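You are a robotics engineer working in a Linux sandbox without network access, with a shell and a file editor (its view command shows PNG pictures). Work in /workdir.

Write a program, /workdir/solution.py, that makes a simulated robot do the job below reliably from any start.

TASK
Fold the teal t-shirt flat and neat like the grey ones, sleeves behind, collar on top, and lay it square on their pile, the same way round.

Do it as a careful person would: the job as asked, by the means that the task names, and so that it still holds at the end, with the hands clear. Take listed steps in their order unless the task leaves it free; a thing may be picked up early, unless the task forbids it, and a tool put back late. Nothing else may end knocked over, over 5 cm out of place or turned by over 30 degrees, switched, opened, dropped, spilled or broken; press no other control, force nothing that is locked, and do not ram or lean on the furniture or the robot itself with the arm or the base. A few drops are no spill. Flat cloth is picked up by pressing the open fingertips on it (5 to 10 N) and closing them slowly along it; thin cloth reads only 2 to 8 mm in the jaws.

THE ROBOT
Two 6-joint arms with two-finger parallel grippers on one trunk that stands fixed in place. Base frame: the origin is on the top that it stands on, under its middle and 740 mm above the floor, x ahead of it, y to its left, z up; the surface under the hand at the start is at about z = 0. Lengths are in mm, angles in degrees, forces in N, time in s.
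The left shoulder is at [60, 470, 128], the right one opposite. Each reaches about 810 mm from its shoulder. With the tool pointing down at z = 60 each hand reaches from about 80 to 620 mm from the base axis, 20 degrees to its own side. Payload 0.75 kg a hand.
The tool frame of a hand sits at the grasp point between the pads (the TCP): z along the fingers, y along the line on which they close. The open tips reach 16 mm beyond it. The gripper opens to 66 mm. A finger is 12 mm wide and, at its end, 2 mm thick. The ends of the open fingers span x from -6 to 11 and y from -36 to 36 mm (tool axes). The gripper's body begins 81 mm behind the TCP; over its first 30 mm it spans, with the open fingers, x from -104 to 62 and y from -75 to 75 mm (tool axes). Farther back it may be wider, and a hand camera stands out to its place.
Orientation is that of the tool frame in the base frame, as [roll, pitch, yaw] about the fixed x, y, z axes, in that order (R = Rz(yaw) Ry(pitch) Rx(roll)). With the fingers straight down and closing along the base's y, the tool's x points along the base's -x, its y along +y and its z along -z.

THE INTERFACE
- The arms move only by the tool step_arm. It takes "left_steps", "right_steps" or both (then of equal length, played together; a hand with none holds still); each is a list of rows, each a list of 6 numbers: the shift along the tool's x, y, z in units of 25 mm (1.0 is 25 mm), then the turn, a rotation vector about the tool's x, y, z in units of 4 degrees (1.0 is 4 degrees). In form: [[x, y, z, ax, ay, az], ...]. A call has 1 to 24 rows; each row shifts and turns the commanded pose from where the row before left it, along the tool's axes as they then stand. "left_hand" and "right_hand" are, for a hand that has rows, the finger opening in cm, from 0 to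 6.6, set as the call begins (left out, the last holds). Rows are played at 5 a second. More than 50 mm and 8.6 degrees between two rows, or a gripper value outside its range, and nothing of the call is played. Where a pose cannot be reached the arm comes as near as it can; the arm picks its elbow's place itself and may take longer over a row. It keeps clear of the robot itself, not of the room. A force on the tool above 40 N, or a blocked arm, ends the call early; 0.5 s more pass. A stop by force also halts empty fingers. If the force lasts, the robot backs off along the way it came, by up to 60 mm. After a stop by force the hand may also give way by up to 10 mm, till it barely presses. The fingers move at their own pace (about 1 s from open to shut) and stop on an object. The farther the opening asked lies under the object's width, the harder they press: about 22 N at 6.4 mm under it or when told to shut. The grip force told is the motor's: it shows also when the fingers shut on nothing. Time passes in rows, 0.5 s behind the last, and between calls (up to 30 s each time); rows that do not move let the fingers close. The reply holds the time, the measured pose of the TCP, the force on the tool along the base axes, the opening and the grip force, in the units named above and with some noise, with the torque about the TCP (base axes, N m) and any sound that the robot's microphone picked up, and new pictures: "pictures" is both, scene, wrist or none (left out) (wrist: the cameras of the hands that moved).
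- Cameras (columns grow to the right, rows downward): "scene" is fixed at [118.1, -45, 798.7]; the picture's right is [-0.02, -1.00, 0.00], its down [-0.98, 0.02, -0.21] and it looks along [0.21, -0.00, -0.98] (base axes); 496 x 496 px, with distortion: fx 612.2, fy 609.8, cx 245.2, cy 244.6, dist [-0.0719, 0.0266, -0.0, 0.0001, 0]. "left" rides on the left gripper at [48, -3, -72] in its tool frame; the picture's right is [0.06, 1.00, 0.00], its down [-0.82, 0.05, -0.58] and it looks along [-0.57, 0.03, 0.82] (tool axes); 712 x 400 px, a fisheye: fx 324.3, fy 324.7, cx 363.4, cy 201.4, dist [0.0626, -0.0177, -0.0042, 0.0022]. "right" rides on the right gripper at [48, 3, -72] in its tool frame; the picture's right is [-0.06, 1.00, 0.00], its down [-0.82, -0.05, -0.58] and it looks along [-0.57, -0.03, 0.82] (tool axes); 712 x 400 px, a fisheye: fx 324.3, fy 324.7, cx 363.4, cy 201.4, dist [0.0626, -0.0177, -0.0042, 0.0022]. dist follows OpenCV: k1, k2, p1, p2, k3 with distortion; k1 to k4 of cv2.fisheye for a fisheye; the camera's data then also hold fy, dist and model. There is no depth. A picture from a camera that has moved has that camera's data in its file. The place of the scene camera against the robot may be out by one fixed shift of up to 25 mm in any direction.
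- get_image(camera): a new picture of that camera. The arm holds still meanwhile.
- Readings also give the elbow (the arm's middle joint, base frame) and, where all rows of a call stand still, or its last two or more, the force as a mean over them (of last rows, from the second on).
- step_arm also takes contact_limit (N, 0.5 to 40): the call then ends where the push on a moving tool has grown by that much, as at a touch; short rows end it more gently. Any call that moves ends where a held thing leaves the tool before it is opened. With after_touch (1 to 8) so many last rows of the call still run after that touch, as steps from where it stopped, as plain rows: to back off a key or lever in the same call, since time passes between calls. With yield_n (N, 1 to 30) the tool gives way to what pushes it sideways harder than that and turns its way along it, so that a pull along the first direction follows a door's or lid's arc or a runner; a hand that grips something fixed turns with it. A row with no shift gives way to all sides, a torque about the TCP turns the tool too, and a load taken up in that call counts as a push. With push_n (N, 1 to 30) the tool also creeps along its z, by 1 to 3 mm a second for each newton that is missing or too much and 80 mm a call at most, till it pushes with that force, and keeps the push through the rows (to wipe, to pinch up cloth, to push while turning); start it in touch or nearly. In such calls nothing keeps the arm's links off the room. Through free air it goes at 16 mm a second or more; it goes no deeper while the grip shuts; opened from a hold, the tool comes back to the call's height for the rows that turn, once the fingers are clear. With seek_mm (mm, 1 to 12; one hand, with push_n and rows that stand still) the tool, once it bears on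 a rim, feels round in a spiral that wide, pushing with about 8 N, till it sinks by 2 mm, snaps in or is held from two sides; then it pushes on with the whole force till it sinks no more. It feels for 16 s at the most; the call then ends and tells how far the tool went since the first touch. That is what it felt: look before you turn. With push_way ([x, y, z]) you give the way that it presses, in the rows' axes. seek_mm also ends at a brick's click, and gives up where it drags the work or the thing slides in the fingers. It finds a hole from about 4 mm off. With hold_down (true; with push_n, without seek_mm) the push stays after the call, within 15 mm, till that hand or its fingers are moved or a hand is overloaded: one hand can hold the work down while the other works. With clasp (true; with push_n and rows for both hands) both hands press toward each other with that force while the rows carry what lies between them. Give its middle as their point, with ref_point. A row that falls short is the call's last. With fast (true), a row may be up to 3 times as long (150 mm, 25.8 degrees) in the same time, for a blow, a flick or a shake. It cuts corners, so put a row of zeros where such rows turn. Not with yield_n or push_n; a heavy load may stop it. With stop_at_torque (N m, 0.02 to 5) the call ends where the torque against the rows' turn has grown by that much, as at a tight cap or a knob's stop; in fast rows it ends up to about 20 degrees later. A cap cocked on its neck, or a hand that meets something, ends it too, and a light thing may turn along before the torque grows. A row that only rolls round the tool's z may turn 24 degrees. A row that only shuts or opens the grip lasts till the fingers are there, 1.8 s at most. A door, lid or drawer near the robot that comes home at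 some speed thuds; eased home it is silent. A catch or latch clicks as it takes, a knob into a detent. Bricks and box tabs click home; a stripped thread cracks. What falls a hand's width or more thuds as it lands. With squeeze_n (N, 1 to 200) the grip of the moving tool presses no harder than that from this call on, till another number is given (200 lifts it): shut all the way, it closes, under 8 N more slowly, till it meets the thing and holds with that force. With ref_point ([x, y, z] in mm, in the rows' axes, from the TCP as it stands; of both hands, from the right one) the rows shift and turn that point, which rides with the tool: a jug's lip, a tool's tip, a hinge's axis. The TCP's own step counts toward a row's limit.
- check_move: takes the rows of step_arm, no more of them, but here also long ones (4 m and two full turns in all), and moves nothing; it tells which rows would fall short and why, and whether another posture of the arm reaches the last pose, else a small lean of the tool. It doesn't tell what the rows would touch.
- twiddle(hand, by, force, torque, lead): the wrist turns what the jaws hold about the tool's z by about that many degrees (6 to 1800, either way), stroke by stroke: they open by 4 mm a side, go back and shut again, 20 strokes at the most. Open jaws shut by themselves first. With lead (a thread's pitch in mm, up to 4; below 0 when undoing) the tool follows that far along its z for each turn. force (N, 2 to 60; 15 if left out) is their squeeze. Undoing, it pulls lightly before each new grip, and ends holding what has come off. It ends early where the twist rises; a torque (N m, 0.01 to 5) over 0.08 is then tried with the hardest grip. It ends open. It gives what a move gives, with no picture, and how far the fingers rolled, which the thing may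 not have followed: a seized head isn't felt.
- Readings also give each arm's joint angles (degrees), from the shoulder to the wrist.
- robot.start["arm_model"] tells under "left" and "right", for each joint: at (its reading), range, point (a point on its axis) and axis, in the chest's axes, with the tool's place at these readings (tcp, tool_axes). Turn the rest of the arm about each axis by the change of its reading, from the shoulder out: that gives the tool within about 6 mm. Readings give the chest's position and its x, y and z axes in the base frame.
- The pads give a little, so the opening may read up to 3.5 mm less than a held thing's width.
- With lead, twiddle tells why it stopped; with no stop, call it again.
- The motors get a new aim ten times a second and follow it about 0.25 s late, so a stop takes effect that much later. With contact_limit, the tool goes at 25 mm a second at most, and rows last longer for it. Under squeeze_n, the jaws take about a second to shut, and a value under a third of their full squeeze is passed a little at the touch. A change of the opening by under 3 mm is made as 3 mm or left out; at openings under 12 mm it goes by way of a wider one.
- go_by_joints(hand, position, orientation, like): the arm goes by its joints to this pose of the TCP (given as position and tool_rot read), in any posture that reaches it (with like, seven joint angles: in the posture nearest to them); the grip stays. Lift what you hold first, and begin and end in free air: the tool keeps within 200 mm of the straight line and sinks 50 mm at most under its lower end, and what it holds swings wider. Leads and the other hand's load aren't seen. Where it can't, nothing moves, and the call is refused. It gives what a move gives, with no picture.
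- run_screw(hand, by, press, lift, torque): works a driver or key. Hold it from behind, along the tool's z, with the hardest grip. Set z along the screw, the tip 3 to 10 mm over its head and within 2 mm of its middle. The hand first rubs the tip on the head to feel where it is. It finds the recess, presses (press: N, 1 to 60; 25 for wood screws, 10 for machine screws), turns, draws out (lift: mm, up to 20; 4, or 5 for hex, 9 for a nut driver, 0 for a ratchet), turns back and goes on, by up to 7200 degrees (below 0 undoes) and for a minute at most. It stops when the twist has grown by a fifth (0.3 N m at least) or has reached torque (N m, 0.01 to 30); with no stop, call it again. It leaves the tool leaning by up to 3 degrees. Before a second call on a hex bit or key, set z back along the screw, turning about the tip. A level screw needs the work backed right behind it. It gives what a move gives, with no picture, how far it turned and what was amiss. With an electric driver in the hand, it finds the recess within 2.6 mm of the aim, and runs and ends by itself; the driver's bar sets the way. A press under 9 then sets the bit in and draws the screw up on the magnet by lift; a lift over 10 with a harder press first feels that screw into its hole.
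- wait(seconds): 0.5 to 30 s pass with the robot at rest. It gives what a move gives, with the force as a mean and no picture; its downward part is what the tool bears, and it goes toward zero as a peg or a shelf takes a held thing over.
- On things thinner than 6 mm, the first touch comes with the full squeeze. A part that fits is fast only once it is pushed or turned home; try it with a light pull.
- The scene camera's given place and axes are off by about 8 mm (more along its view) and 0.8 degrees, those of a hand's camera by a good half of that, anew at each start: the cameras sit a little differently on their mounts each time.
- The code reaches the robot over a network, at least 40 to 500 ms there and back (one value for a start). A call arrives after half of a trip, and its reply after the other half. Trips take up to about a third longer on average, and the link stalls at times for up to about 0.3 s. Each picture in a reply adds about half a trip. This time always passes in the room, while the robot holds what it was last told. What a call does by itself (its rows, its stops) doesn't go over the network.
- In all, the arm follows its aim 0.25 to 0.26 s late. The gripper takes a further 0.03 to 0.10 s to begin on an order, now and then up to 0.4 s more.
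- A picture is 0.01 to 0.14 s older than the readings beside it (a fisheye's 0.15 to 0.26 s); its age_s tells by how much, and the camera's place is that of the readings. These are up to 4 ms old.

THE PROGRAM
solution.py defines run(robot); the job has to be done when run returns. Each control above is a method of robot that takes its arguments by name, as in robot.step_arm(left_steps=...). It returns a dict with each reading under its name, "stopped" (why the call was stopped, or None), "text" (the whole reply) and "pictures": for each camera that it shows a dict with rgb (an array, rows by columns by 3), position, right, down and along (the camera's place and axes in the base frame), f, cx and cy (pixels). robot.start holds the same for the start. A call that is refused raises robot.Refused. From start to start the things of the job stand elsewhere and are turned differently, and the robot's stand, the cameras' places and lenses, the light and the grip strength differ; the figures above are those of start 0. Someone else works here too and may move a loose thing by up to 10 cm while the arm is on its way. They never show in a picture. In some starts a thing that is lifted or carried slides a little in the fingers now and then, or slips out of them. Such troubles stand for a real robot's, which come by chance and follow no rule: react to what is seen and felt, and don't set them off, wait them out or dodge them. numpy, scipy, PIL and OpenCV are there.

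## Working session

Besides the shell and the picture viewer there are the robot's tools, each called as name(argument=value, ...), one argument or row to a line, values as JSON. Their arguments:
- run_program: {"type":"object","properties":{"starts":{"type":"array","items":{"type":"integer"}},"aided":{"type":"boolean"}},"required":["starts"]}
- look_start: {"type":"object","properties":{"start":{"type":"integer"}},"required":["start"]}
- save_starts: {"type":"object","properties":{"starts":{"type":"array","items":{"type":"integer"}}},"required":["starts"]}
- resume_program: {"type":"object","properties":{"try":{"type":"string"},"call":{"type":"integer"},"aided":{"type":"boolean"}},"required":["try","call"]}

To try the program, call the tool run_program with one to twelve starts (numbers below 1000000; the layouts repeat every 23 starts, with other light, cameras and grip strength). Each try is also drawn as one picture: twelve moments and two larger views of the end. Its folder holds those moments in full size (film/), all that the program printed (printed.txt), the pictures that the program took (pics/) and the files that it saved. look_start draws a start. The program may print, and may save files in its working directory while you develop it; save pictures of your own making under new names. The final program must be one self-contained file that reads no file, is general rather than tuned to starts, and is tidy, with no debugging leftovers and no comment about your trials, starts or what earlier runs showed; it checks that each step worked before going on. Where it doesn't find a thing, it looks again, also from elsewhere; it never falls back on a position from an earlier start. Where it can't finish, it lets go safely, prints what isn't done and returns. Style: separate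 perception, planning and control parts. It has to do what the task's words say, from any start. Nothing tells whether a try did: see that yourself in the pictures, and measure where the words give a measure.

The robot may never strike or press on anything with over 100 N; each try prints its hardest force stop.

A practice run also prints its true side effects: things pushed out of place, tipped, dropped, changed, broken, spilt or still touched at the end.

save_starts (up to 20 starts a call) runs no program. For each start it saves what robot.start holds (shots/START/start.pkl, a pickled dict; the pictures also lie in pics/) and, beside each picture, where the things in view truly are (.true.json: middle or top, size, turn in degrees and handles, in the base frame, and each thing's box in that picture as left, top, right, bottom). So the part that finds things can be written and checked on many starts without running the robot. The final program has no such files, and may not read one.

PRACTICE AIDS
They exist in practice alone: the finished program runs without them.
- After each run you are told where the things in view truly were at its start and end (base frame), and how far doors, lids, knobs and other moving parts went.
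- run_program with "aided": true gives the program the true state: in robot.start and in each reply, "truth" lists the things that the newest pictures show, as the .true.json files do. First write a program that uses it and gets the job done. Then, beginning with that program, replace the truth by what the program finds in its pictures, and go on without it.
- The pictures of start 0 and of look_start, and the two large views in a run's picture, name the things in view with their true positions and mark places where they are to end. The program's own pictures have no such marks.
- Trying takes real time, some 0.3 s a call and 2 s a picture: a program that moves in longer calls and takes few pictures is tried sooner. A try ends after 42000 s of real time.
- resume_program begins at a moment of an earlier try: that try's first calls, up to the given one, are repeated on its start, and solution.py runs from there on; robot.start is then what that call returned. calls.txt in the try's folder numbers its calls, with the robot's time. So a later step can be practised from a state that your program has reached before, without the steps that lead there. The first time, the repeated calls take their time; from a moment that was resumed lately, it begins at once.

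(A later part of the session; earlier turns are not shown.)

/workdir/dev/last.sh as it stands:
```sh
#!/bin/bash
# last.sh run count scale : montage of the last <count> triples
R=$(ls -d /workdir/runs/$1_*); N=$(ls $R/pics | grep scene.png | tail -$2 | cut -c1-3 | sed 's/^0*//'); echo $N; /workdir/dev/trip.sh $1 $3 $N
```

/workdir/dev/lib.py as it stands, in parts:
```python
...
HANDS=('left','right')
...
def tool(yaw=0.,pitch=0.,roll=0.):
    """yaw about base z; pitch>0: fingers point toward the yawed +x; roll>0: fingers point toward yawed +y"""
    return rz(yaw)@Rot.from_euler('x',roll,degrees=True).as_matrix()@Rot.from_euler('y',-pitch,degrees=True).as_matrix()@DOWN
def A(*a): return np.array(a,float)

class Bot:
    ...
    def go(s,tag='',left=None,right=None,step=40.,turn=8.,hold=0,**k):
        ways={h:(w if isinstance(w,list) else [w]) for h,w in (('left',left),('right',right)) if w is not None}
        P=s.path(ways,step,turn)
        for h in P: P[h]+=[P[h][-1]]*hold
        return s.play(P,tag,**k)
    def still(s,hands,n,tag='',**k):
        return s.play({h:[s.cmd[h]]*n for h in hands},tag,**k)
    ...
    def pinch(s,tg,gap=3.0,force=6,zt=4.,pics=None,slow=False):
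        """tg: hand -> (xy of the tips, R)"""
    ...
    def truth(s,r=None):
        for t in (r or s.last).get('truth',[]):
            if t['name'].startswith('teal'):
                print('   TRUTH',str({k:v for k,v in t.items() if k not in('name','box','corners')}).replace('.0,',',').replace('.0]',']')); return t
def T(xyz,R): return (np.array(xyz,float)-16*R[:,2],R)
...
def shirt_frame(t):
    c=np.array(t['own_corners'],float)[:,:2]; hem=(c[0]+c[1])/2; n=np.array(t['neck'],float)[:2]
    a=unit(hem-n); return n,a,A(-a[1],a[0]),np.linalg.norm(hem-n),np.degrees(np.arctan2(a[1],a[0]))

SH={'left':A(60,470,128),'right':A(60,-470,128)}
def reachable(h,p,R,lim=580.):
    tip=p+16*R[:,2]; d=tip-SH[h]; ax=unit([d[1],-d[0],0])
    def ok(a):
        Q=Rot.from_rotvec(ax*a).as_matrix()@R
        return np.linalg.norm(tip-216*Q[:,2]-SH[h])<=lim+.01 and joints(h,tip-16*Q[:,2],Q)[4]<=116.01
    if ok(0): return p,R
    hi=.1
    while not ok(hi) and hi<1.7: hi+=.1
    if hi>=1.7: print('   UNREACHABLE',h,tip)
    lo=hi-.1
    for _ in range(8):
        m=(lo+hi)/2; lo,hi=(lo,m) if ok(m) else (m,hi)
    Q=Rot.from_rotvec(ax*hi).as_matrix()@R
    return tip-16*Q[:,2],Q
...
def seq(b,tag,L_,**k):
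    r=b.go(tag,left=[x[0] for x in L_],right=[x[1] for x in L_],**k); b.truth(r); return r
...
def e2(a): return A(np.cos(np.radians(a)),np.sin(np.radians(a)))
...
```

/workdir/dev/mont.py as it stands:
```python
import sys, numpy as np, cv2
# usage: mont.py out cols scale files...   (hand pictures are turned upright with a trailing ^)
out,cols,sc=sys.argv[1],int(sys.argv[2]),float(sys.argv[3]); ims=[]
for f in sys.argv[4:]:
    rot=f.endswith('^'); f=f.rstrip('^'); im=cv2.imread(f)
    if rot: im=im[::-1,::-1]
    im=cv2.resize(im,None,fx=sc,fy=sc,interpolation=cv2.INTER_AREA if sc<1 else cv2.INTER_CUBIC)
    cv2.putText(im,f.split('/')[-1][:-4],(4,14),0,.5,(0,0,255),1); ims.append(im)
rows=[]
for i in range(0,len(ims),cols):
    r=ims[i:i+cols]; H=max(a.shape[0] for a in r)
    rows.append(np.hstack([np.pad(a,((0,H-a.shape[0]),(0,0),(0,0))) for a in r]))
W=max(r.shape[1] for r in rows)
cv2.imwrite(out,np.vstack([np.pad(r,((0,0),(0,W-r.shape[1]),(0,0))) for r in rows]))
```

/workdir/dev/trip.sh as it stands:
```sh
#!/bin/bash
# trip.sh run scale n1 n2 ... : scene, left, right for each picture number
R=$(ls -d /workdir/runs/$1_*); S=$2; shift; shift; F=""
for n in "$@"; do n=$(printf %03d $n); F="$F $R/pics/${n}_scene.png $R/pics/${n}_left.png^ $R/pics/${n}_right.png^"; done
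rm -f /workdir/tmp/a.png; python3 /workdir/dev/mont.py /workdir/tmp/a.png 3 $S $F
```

```bash
cd /workdir; cat >> dev/lib.py <<'E'
def need(h,xy,az,z=4.,lim=588.):
    """smallest pitch about the closing axis with which the hand reaches xy"""
    for p in range(0,61):
        if np.linalg.norm(A(*xy,z)-216*tool(az,p)[:,2]-SH[h])<=lim: return p
    return 60
E
sed -i 's/def reachable(h,p,R,lim=580.)/def reachable(h,p,R,lim=590.)/' dev/lib.py
cat > dev/e8.py <<'E'
def run(robot):
    b=Bot(robot)
    t=b.truth(robot.start); n,a,l,L,yaw=shirt_frame(t)
    ps=n+a*28-l*102; ph=n+a*(L-20)-l*88
    D=np.linalg.norm(ph-ps)-12; ang0=np.degrees(np.arctan2(*(ph-ps)[::-1]))
    pl=need('left',ps,yaw-90); pr=need('right',ph,yaw+10); print('pitch',pl,pr)
    def P(c,ang,z,pl,pr,twl=0,twr=0):
        d=e2(ang)*D/2
        return T([*(c-d),z],tool(ang-90+twl,pl)),T([*(c+d),z],tool(ang+twr,pr))
    b.go('pre',left=T([*(ps+A(30,60)),130],tool(yaw-90,pl)),right=T([*(ph-A(60,30)),130],tool(yaw+10,pr)))
    b.pinch({'left':(ps,tool(yaw-90,pl)),'right':(ph,tool(yaw+10,pr))})
    c=(ps+ph)/2
    seq(b,'lift',[P(c+l*15,ang0,40,pl,pr,0,10),P(A(330,c[1]+50),ang0-20,200,pl,10,10,10),P(A(290,-40),-60,350,10,0,25,25),P(A(250,-55),-90,415,0,0,30,30)],step=40,pictures='both')
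    seq(b,'near',[P(A(105,-55),-90,415,0,0,30,30)],step=25,hold=3,pictures='both')
    seq(b,'lay1',[P(A(105,-55),-90,380,0,0,30,30),P(A(290,-55),-89,195,10,0,0,0)],step=25,pictures='both')
    seq(b,'lay2',[P(A(455,-55),-88,32,15,0,0,0),P(A(465,-55),-88,12,15,0,0,0)],step=25,pictures='both')
    b.still(HANDS,2,'open',left_hand=2.5,right_hand=2.5)
    seq(b,'up',[P(A(475,-55),-88,60,10,0),(T([300,400,220],tool(-90)),T([300,-430,220],tool(0)))],pictures='both')
E
cat dev/lib.py dev/e8.py > solution.py; python3 dev/dry.py
```

```text
   TRUTH {'centre': [319, -33, 2], 'top_z': 8, 'own_corners': [[577, -217, 2], [580, 147, 3], [194, 242, 3], [190, -306, 3]], 'lies_open': 1, 'neck': [95, -31, 2]}
pitch 7 8
DRY n=12  l [ 56  22  52   0  84 -11]..[80 36 66  1 93 48] tilt 7 clear 219 r [37 10 57 -4 82 28]..[41 33 83  0 87 40] tilt 8 clear 217
DRY n=3  l [81 41 38  1 81 -9]..[84 52 48  1 84 -7] tilt 9 clear 140 r [36 39 38 -4 81 27]..[37 52 52 -4 83 28] tilt 10 clear 138
DRY n=3  l [84 53 38  1 79 -7]..[84 55 38  1 81 -7] tilt 7 clear 105 r [36 53 38 -4 79 27]..[36 55 39 -4 80 27] tilt 8 clear 103
DRY n=1  l [84 56 39  1 78 -7]..[84 56 39  1 78 -7] tilt 7 clear 98 r [36 55 40 -4 78 27]..[36 55 40 -4 78 27] tilt 8 clear 96
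DRY n=4  l [84 56 39  1 78 -7]..[84 56 39  1 78 -7] tilt 7 clear 98 r [36 55 40 -4 78 27]..[36 55 40 -4 78 27] tilt 8 clear 96
DRY n=3  l [84 56 39  1 78 -7]..[84 56 39  1 78 -7] tilt 7 clear 98 r [36 55 40 -4 78 27]..[36 55 40 -4 78 27] tilt 8 clear 96
DRY n=18  l [ 59   1  39   0  79 -91]..[ 83  52  67  10 118  -6] tilt 16 clear 117 r [ 36 -11  34  -8  80  27]..[ 47  55  60   0 118 107] tilt 14 clear 115
DRY n=9  l [ 63  -4  43  -2 118 -88]..[ 82   4  52   0 118 -68] tilt 14 clear 494 r [ 52 -24  63  -2 117 111]..[ 78 -14  71   0 118 138] tilt 15 clear 491
DRY n=13  l [  50   -4   55    0   96 -129]..[ 82  10  80   8 118 -68] tilt 10 clear 287 r [ 41 -24  75   0  87 129]..[ 78  -9 103   0 117 138] tilt 0 clear 299
DRY n=11  l [  34   12   57    8   89 -145]..[  48   46   80    9   95 -131] tilt 15 clear 97 r [ 26  -7  89   0  64 114]..[ 39  27 103   0  84 128] tilt 0 clear 116
DRY n=2  l [  34   46   57    9   89 -145]..[  34   46   57    9   89 -145] tilt 15 clear 97 r [ 26  27  89   0  64 114]..[ 26  27  89   0  64 114] tilt 0 clear 116
DRY n=14  l [  16  -21   54    0   82 -144]..[ 35  44 108   7  92 -74] tilt 0 clear 124 r [  9 -22  82   0  68   9]..[ 26  26 109   0  93 114] tilt 0 clear 140
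```

run_program(
  starts=[13],
  aided=true,
)

```text
start 13: the program ran to its end; ended at 27 s after 12 calls; force stops 0; side effects: none; picture: runs/013_start13/film.png
truly, at the start (base frame, mm): teal t-shirt middle [319.0, -33.0, 2.0], its own corners (two of the hem, then the upper outer ends) [[577.0, -217.0, 2.0], [580.0, 147.0, 3.0], [194.0, 242.0, 3.0], [190.0, -306.0, 3.0]], the middle of its top edge [95.0, -31.0, 2.0], 100% lying open; folded grey t-shirt middle [430.0, 408.0, 31.0], turned 91.0 degrees; folded grey t-shirt middle [422.0, 403.0, 10.0], turned 89.0 degrees
truly, at the end (base frame, mm): teal t-shirt middle [353.0, -37.0, 6.0], its own corners (two of the hem, then the upper outer ends) [[390.0, -295.0, 8.0], [223.0, -292.0, 2.0], [137.0, 97.0, 3.0], [285.0, 86.0, 10.0]], the middle of its top edge [416.0, 168.0, 2.0], 69% lying open; folded grey t-shirt middle [430.0, 408.0, 31.0], turned 91.0 degrees; folded grey t-shirt middle [422.0, 403.0, 10.0], turned 89.0 degrees
 l tip=[ 122. -131.    5.] e=[-0.  2. -4.] F=[-1.  7.  0.] gap=30.0 gf=0.0
    r tip=[ 554. -123.    5.] e=[-3. -0. -4.] F=[-8. -4.  2.] gap=30.0 gf=0.1
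[5] press t=7.4 rt=24 stop=None
    l tip=[ 123. -135.    4.] e=[ 0. -2. -5.] F=[0. 5. 6.] gap=30.0 gf=0.3
    r tip=[ 558. -121.    4.] e=[ 0.  2. -5.] F=[-8. -5.  6.] gap=30.2 gf=0.0
[6] close t=9.0 rt=50 stop=None
    l tip=[ 126. -136.    4.] e=[ 4. -3. -5.] F=[-1.  8.  6.] gap=2.2 gf=27.4
    r tip=[ 561. -122.    4.] e=[ 3.  1. -5.] F=[-7. -5.  6.] gap=3.4 gf=27.1
[7] lift t=13.2 rt=102 stop=None
    l tip=[247. 157. 414.] e=[-3. -0. -1.] F=[-3.  3. -4.] gap=2.0 gf=26.9
    r tip=[ 252. -267.  416.] e=[ 2. -0.  1.] F=[2. 3. 4.] gap=3.4 gf=26.3
   TRUTH {'centre': [251, -34, 291], 'top_z': 426, 'own_corners': [[232, -294, 340], [223, -290, 156], [282, 95, 65], [240, 94, 236]], 'lies_open': 0.12, 'neck': [273, 177, 343]}
[8] near t=15.7 rt=127 stop=None
    l tip=[106. 153. 415.] e=[ 1. -4. -0.] F=[ 1. -4.  4.] gap=2.0 gf=27.0
    r tip=[ 108. -268.  418.] e=[ 3. -1.  3.] F=[1. 2. 3.] gap=3.4 gf=27.1
   TRUTH {'centre': [109, -39, 291], 'top_z': 429, 'own_corners': [[85, -298, 344], [109, -298, 160], [135, 89, 64], [96, 90, 236]], 'lies_open': 0.13, 'neck': [128, 173, 342]}
[9] lay1 t=18.9 rt=158 stop=None
    l tip=[283. 157. 201.] e=[-3. -0.  6.] F=[-1. -0.  2.] gap=2.0 gf=27.1
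    r tip=[ 293. -268.  201.] e=[-1. -1.  6.] F=[-0.  1.  2.] gap=3.4 gf=27.1
   TRUTH {'centre': [278, -36, 86], 'top_z': 211, 'own_corners': [[275, -295, 128], [221, -291, 2], [135, 94, 3], [267, 94, 19]], 'lies_open': 0.31, 'neck': [307, 170, 129]}
[10] lay2 t=21.8 rt=192 stop=None
    l tip=[451. 156.  13.] e=[-6. -1.  1.] F=[-5.  4.  2.] gap=2.0 gf=26.9
    r tip=[ 468. -269.   15.] e=[-5. -2.  3.] F=[-5. -2.  0.] gap=3.4 gf=27.0
   TRUTH {'centre': [353, -37, 6], 'top_z': 25, 'own_corners': [[391, -295, 8], [223, -292, 2], [136, 95, 3], [285, 86, 10]], 'lies_open': 0.69, 'neck': [416, 171, 3]}
[11] open t=23.5 rt=209 stop=None
    l tip=[452. 156.  13.] e=[-6. -1.  1.] F=[ 2. -1.  1.] gap=24.9 gf=0.1
    r tip=[ 467. -270.   15.] e=[-5. -3.  3.] F=[-2. -1. -1.] gap=25.5 gf=0.0
[12] up t=27.0 rt=219 stop=None
    l tip=[301. 397. 222.] e=[ 1. -3.  2.] F=[ 3. -2.  1.] gap=24.9 gf=0.0
    r tip=[ 302. -431.  223.] e=[ 2. -1.  2.] F=[3. 1. 1.] gap=25.5 gf=0.0
   TRUTH {'centre': [353, -37, 6], 'top_z': 28, 'own_corners': [[390, -295, 8], [223, -292, 2], [137, 97, 3], [285, 86, 10]], 'lies_open': 0.69, 'neck': [416, 168, 2]}
```

```bash
cd /workdir; dev/last.sh 013 5 0.8; cp tmp/a.png tmp/b.png; python3 dev/ortho.py 40 560 -380 280 5 1.5 013:$(ls runs/013_*/pics | grep scene.png | tail -1 | cut -c1-9)
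```

```text
8 9 10 11 13
```

View /workdir/tmp/b.png

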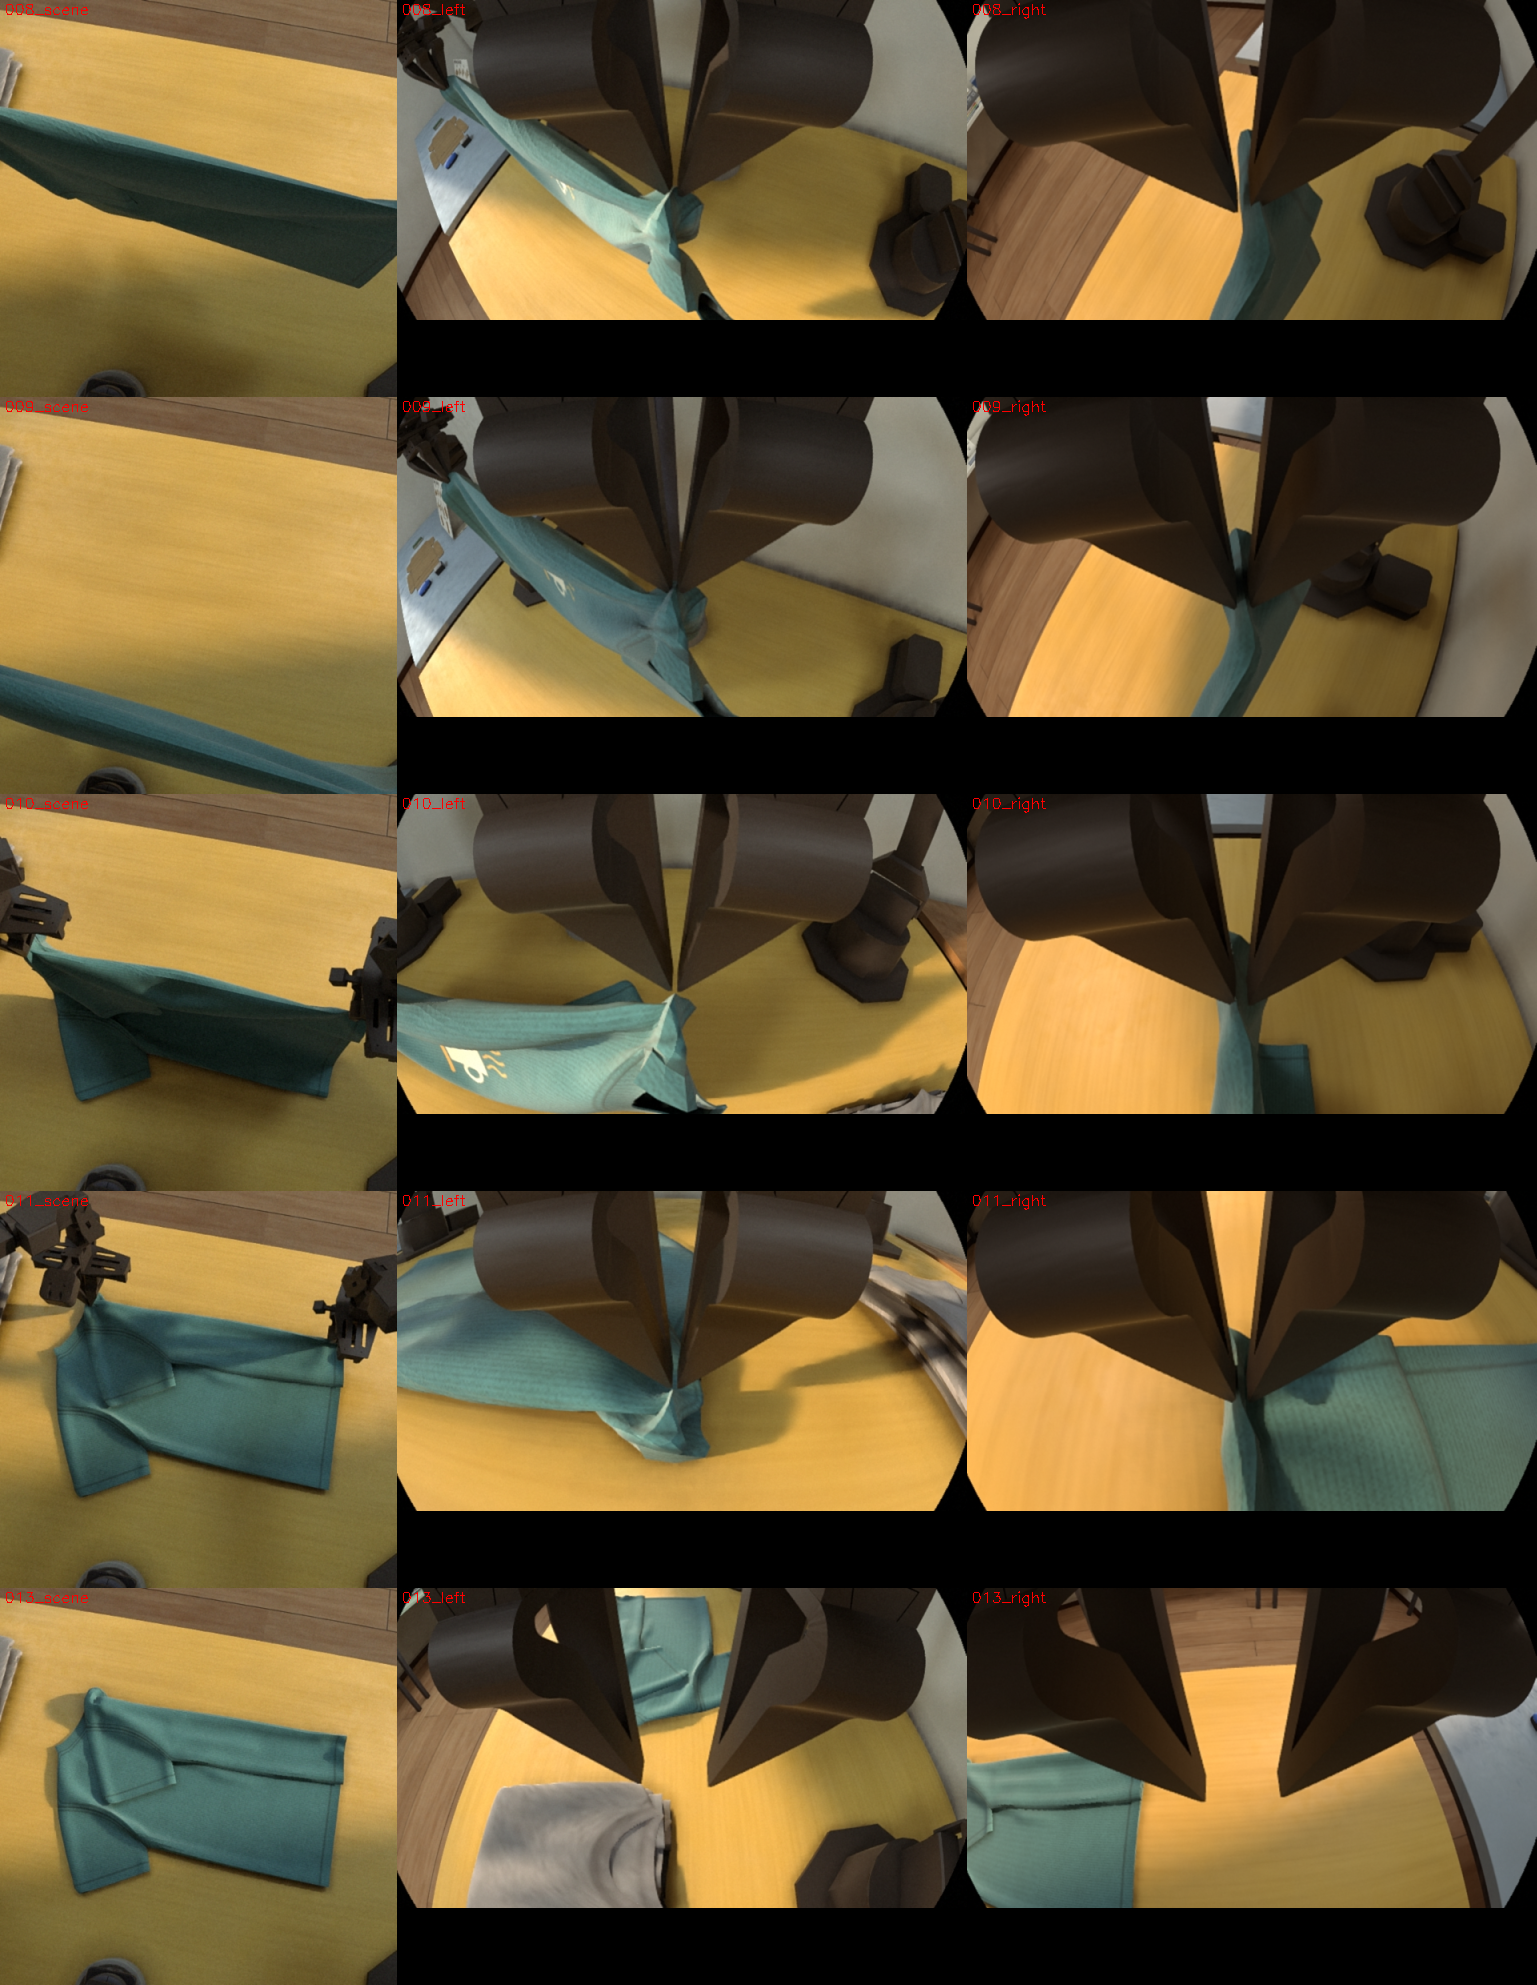

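View /workdir/tmp/o.png

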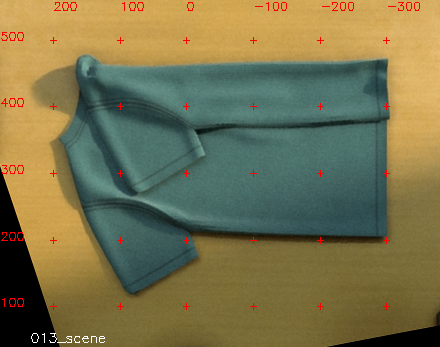

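```bash
cd /workdir; cat > dev/e9.py <<'E'
def run(robot):
    b=Bot(robot)
    D=np.linalg.norm(b.cmd['left'][0]-b.cmd['right'][0])
    D=422
    def P(c,ang,z,pl,pr,twl=0,twr=0):
        d=e2(ang)*D/2
        return T([*(c-d),z],tool(ang-90+twl,pl)),T([*(c+d),z],tool(ang+twr,pr))
    seq(b,'near',[P(A(85,-55),-90,400,0,0,30,30)],step=25,hold=2)
    seq(b,'lay1',[P(A(85,-55),-90,370,0,0,30,30),P(A(290,-55),-90,180,10,0,0,0)],step=25)
    seq(b,'lay2',[P(A(460,-55),-90,32,15,0,0,0),P(A(497,-55),-91,12,15,0,0,0)],step=25,pictures='both')
    b.still(HANDS,2,'open',left_hand=2.5,right_hand=2.5)
    r=seq(b,'up',[P(A(505,-55),-90,60,10,0),(T([250,330,200],tool(-90)),T([300,-430,200],tool(90)))],pictures='scene')
    t=b.truth(r); c=np.array(t['own_corners'],float)[:,:2]
    hc,tip=c[1],c[2]
    # frame from the unfolded hem corner and sleeve tip
    ang=np.degrees(np.arctan2(*(hc-tip)[::-1]))-np.degrees(np.arctan2(92,386)); a=e2(ang); m=e2(ang-90); o=hc-483*a-182*m
    print('frame',o,ang)
    W=lambda u,v:o+u*a+v*m
    fold=lambda u:104-(u-30)*16/433
    grips={'left':(103,246),'right':(464,162)}
    R0={'left':lambda k:tool(ang,0,-k),'right':lambda k:tool(ang+180,0,k)}
    b.pinch({h:(W(*grips[h]),R0[h](0)) for h in HANDS})
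    ways={h:[] for h in HANDS}
    for ph in np.linspace(0,np.pi,13)[1:]:
        for h in HANDS:
            u,v=grips[h]; r_=v-fold(u); tk=12*ph/np.pi
            ways[h].append(T([*W(u,fold(u)+r_*np.cos(ph)+tk),4+(14 if h=='left' else 10)*ph/np.pi+.8*r_*np.sin(ph)],R0[h](40*ph/np.pi)))
    b.go('fold2a',**{h:w[:6] for h,w in ways.items()},step=20,pictures='both')
    r=b.go('fold2b',**{h:w[6:] for h,w in ways.items()},step=20,pictures='both'); b.truth(r)
    b.still(HANDS,2,'open',left_hand=2.5,right_hand=2.5)
    up={h:(b.cmd[h][0]-50*b.cmd[h][1][:,2],None) for h in HANDS}
    r=b.go('up',left=[up['left'],T([250,330,200],tool(-90))],right=[up['right'],T([300,-430,200],tool(90))],pictures='both'); b.truth(r)
E
cat dev/lib.py dev/e9.py > solution.py
```

```text
(no output)
```

resume_program(
  try="013_start13",
  call=7,
  aided=true,
)

```text
start 13: the program ran to its end; ended at 57 s after 15 calls; force stops 0; side effects: none; picture: runs/014_start13/film.png
truly, at the start (base frame, mm): teal t-shirt middle [319.0, -33.0, 2.0], its own corners (two of the hem, then the upper outer ends) [[577.0, -217.0, 2.0], [580.0, 147.0, 3.0], [194.0, 242.0, 3.0], [190.0, -306.0, 3.0]], the middle of its top edge [95.0, -31.0, 2.0], 100% lying open; folded grey t-shirt middle [430.0, 408.0, 31.0], turned 91.0 degrees; folded grey t-shirt middle [422.0, 403.0, 10.0], turned 89.0 degrees
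truly, at the end (base frame, mm): teal t-shirt middle [414.0, -36.0, 8.0], its own corners (two of the hem, then the upper outer ends) [[394.0, -297.0, 7.0], [399.0, -287.0, 29.0], [455.0, 104.0, 30.0], [374.0, 95.0, 16.0]], the middle of its top edge [439.0, 174.0, 2.0], 42% lying open; folded grey t-shirt middle [430.0, 408.0, 31.0], turned 91.0 degrees; folded grey t-shirt middle [422.0, 403.0, 10.0], turned 89.0 degrees
3.  1.] F=[ 2. -2.  1.] gap=24.9 gf=0.0
    r tip=[ 303. -428.  202.] e=[3. 2. 2.] F=[3. 0. 1.] gap=25.5 gf=0.1
   TRUTH {'centre': [387, -30, 5], 'top_z': 26, 'own_corners': [[415, -292, 7], [240, -280, 2], [173, 115, 4], [330, 103, 7]], 'lies_open': 0.71, 'neck': [456, 175, 2]}
   TRUTH {'centre': [387, -30, 5], 'top_z': 26, 'own_corners': [[415, -292, 7], [240, -280, 2], [173, 115, 4], [330, 103, 7]], 'lies_open': 0.71, 'neck': [456, 175, 2]}
frame [453.43774769 189.95460191] -93.7789780008687
[7] over t=32.4 rt=81 stop=None
    l tip=[204. 109.  57.] e=[3. 6. 3.] F=[-1.  2.  0.] gap=30.0 gf=0.2
    r tip=[ 262. -263.   62.] e=[ 1. -0.  8.] F=[ 0. -0.  2.] gap=30.5 gf=0.0
[8] low t=33.5 rt=82 stop=None
    l tip=[206. 102.  21.] e=[ 5. -1.  5.] F=[ 0. -0.  1.] gap=30.0 gf=0.1
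    r tip=[ 264. -260.   23.] e=[3. 2. 7.] F=[0. 1. 2.] gap=30.5 gf=0.0
[9] settle t=34.3 rt=84 stop=None
    l tip=[202. 103.   9.] e=[ 0. -0. -0.] F=[1. 0. 1.] gap=30.0 gf=0.1
    r tip=[ 260. -263.   10.] e=[-1. -0.  1.] F=[1. 0. 1.] gap=30.5 gf=0.0
[10] press t=35.6 rt=92 stop=None
    l tip=[202. 102.   3.] e=[ 1. -2. -6.] F=[ 0.  1. 15.] gap=30.2 gf=0.0
    r tip=[ 261. -262.    3.] e=[-0.  0. -6.] F=[-0. -1. 10.] gap=30.2 gf=0.2
[11] close t=41.6 rt=137 stop=None
    l tip=[201.  99.   2.] e=[-0. -4. -7.] F=[ 0. -0. 13.] gap=2.8 gf=5.4
    r tip=[ 263. -260.    3.] e=[ 1.  2. -6.] F=[ 1.  1. 10.] gap=4.2 gf=8.2
[12] fold2a t=44.9 rt=157 stop=None
    l tip=[336.  99. 124.] e=[-4.  5. -3.] F=[-4.  4. -1.] gap=2.2 gf=4.9
    r tip=[ 322. -272.   70.] e=[-7. -5.  2.] F=[-3. -1. -1.] gap=3.6 gf=6.2
[13] fold2b t=48.0 rt=179 stop=None
    l tip=[475.  87.  18.] e=[-3.  2.  0.] F=[-6.  4.  1.] gap=2.2 gf=4.6
    r tip=[ 390. -274.   16.] e=[-7. -3.  2.] F=[-5. -2.  0.] gap=3.6 gf=5.8
   TRUTH {'centre': [414, -36, 8], 'top_z': 30, 'own_corners': [[394, -298, 7], [377, -287, 14], [463, 99, 23], [374, 94, 16]], 'lies_open': 0.42, 'neck': [439, 174, 2]}
[14] open t=54.4 rt=228 stop=None
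    l tip=[475.  87.  19.] e=[-3.  1.  1.] F=[-1.  1.  1.] gap=25.2 gf=0.0
    r tip=[ 390. -274.   16.] e=[-7. -3.  2.] F=[-0.  1. -1.] gap=24.6 gf=0.1
[15] up t=57.3 rt=244 stop=None
    l tip=[251. 331. 197.] e=[ 1.  1. -3.] F=[ 2. -0.  0.] gap=25.2 gf=0.1
    r tip=[ 294. -429.  200.] e=[-6.  1. -0.] F=[2. 0. 2.] gap=24.6 gf=0.0
   TRUTH {'centre': [414, -36, 8], 'top_z': 30, 'own_corners': [[394, -297, 7], [399, -287, 29], [455, 104, 30], [374, 95, 16]], 'lies_open': 0.42, 'neck': [439, 174, 2]}
```

```bash
cd /workdir; dev/last.sh 014 5 0.8; cp tmp/a.png tmp/b.png; S=$(ls runs/014_*/pics | grep scene.png | cut -c1-9); echo $S; python3 dev/ortho.py 100 560 -340 260 5 1.0 $(for s in $S; do echo 014:$s; done | sed -n '3p;$p')
```

```text
13 17 25 26 29
009_scene 013_scene 017_scene 025_scene 026_scene 029_scene[ WARN:0@0.047] global loadsave.cpp:275 findDecoder imread_('/workdir/runs/014_start13/pics/017_left.png'): can't open/read file: check file path/integrity
Traceback (most recent call last):
  File "/workdir/dev/mont.py", line 6, in <module>
    if rot: im=im[::-1,::-1]
               ~~^^^^^^^^^^^
TypeError: 'NoneType' object is not subscriptable
cp: cannot stat 'tmp/a.png': No such file or directory
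```

View /workdir/tmp/b.png

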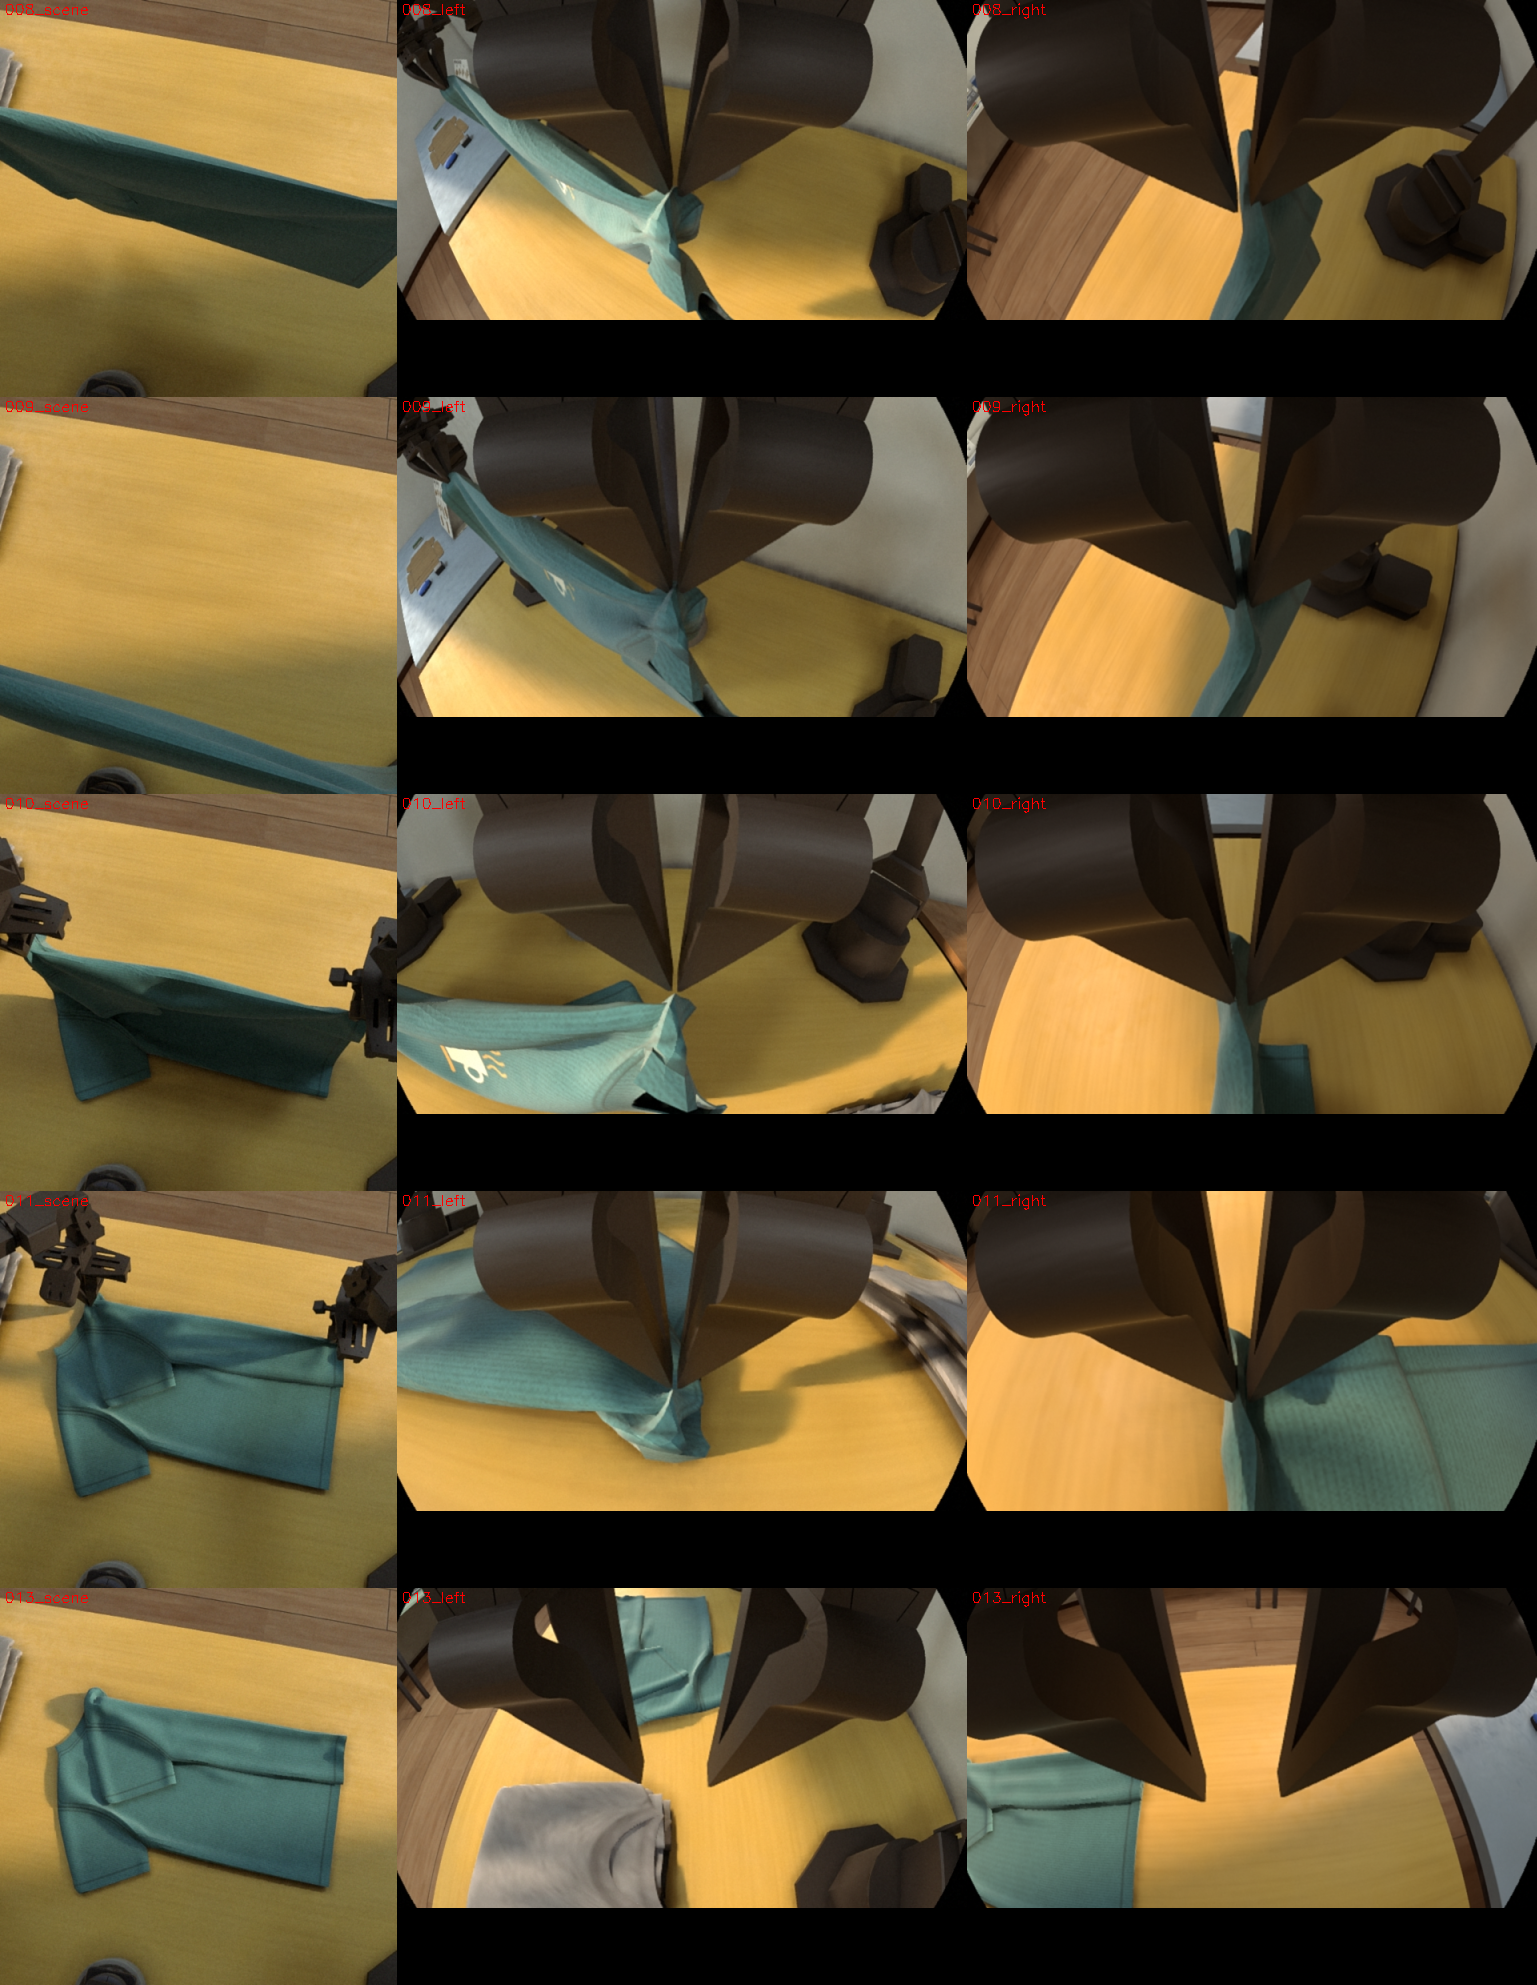

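View /workdir/tmp/o.png

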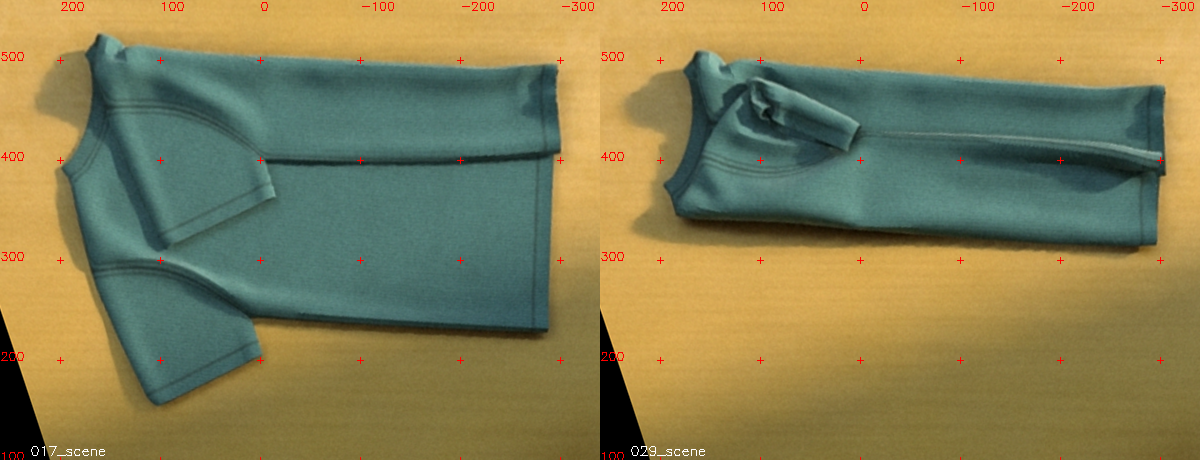

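```bash
cd /workdir; dev/trip.sh 014 0.9 13 25 26 29
```

```text
(no output)
```

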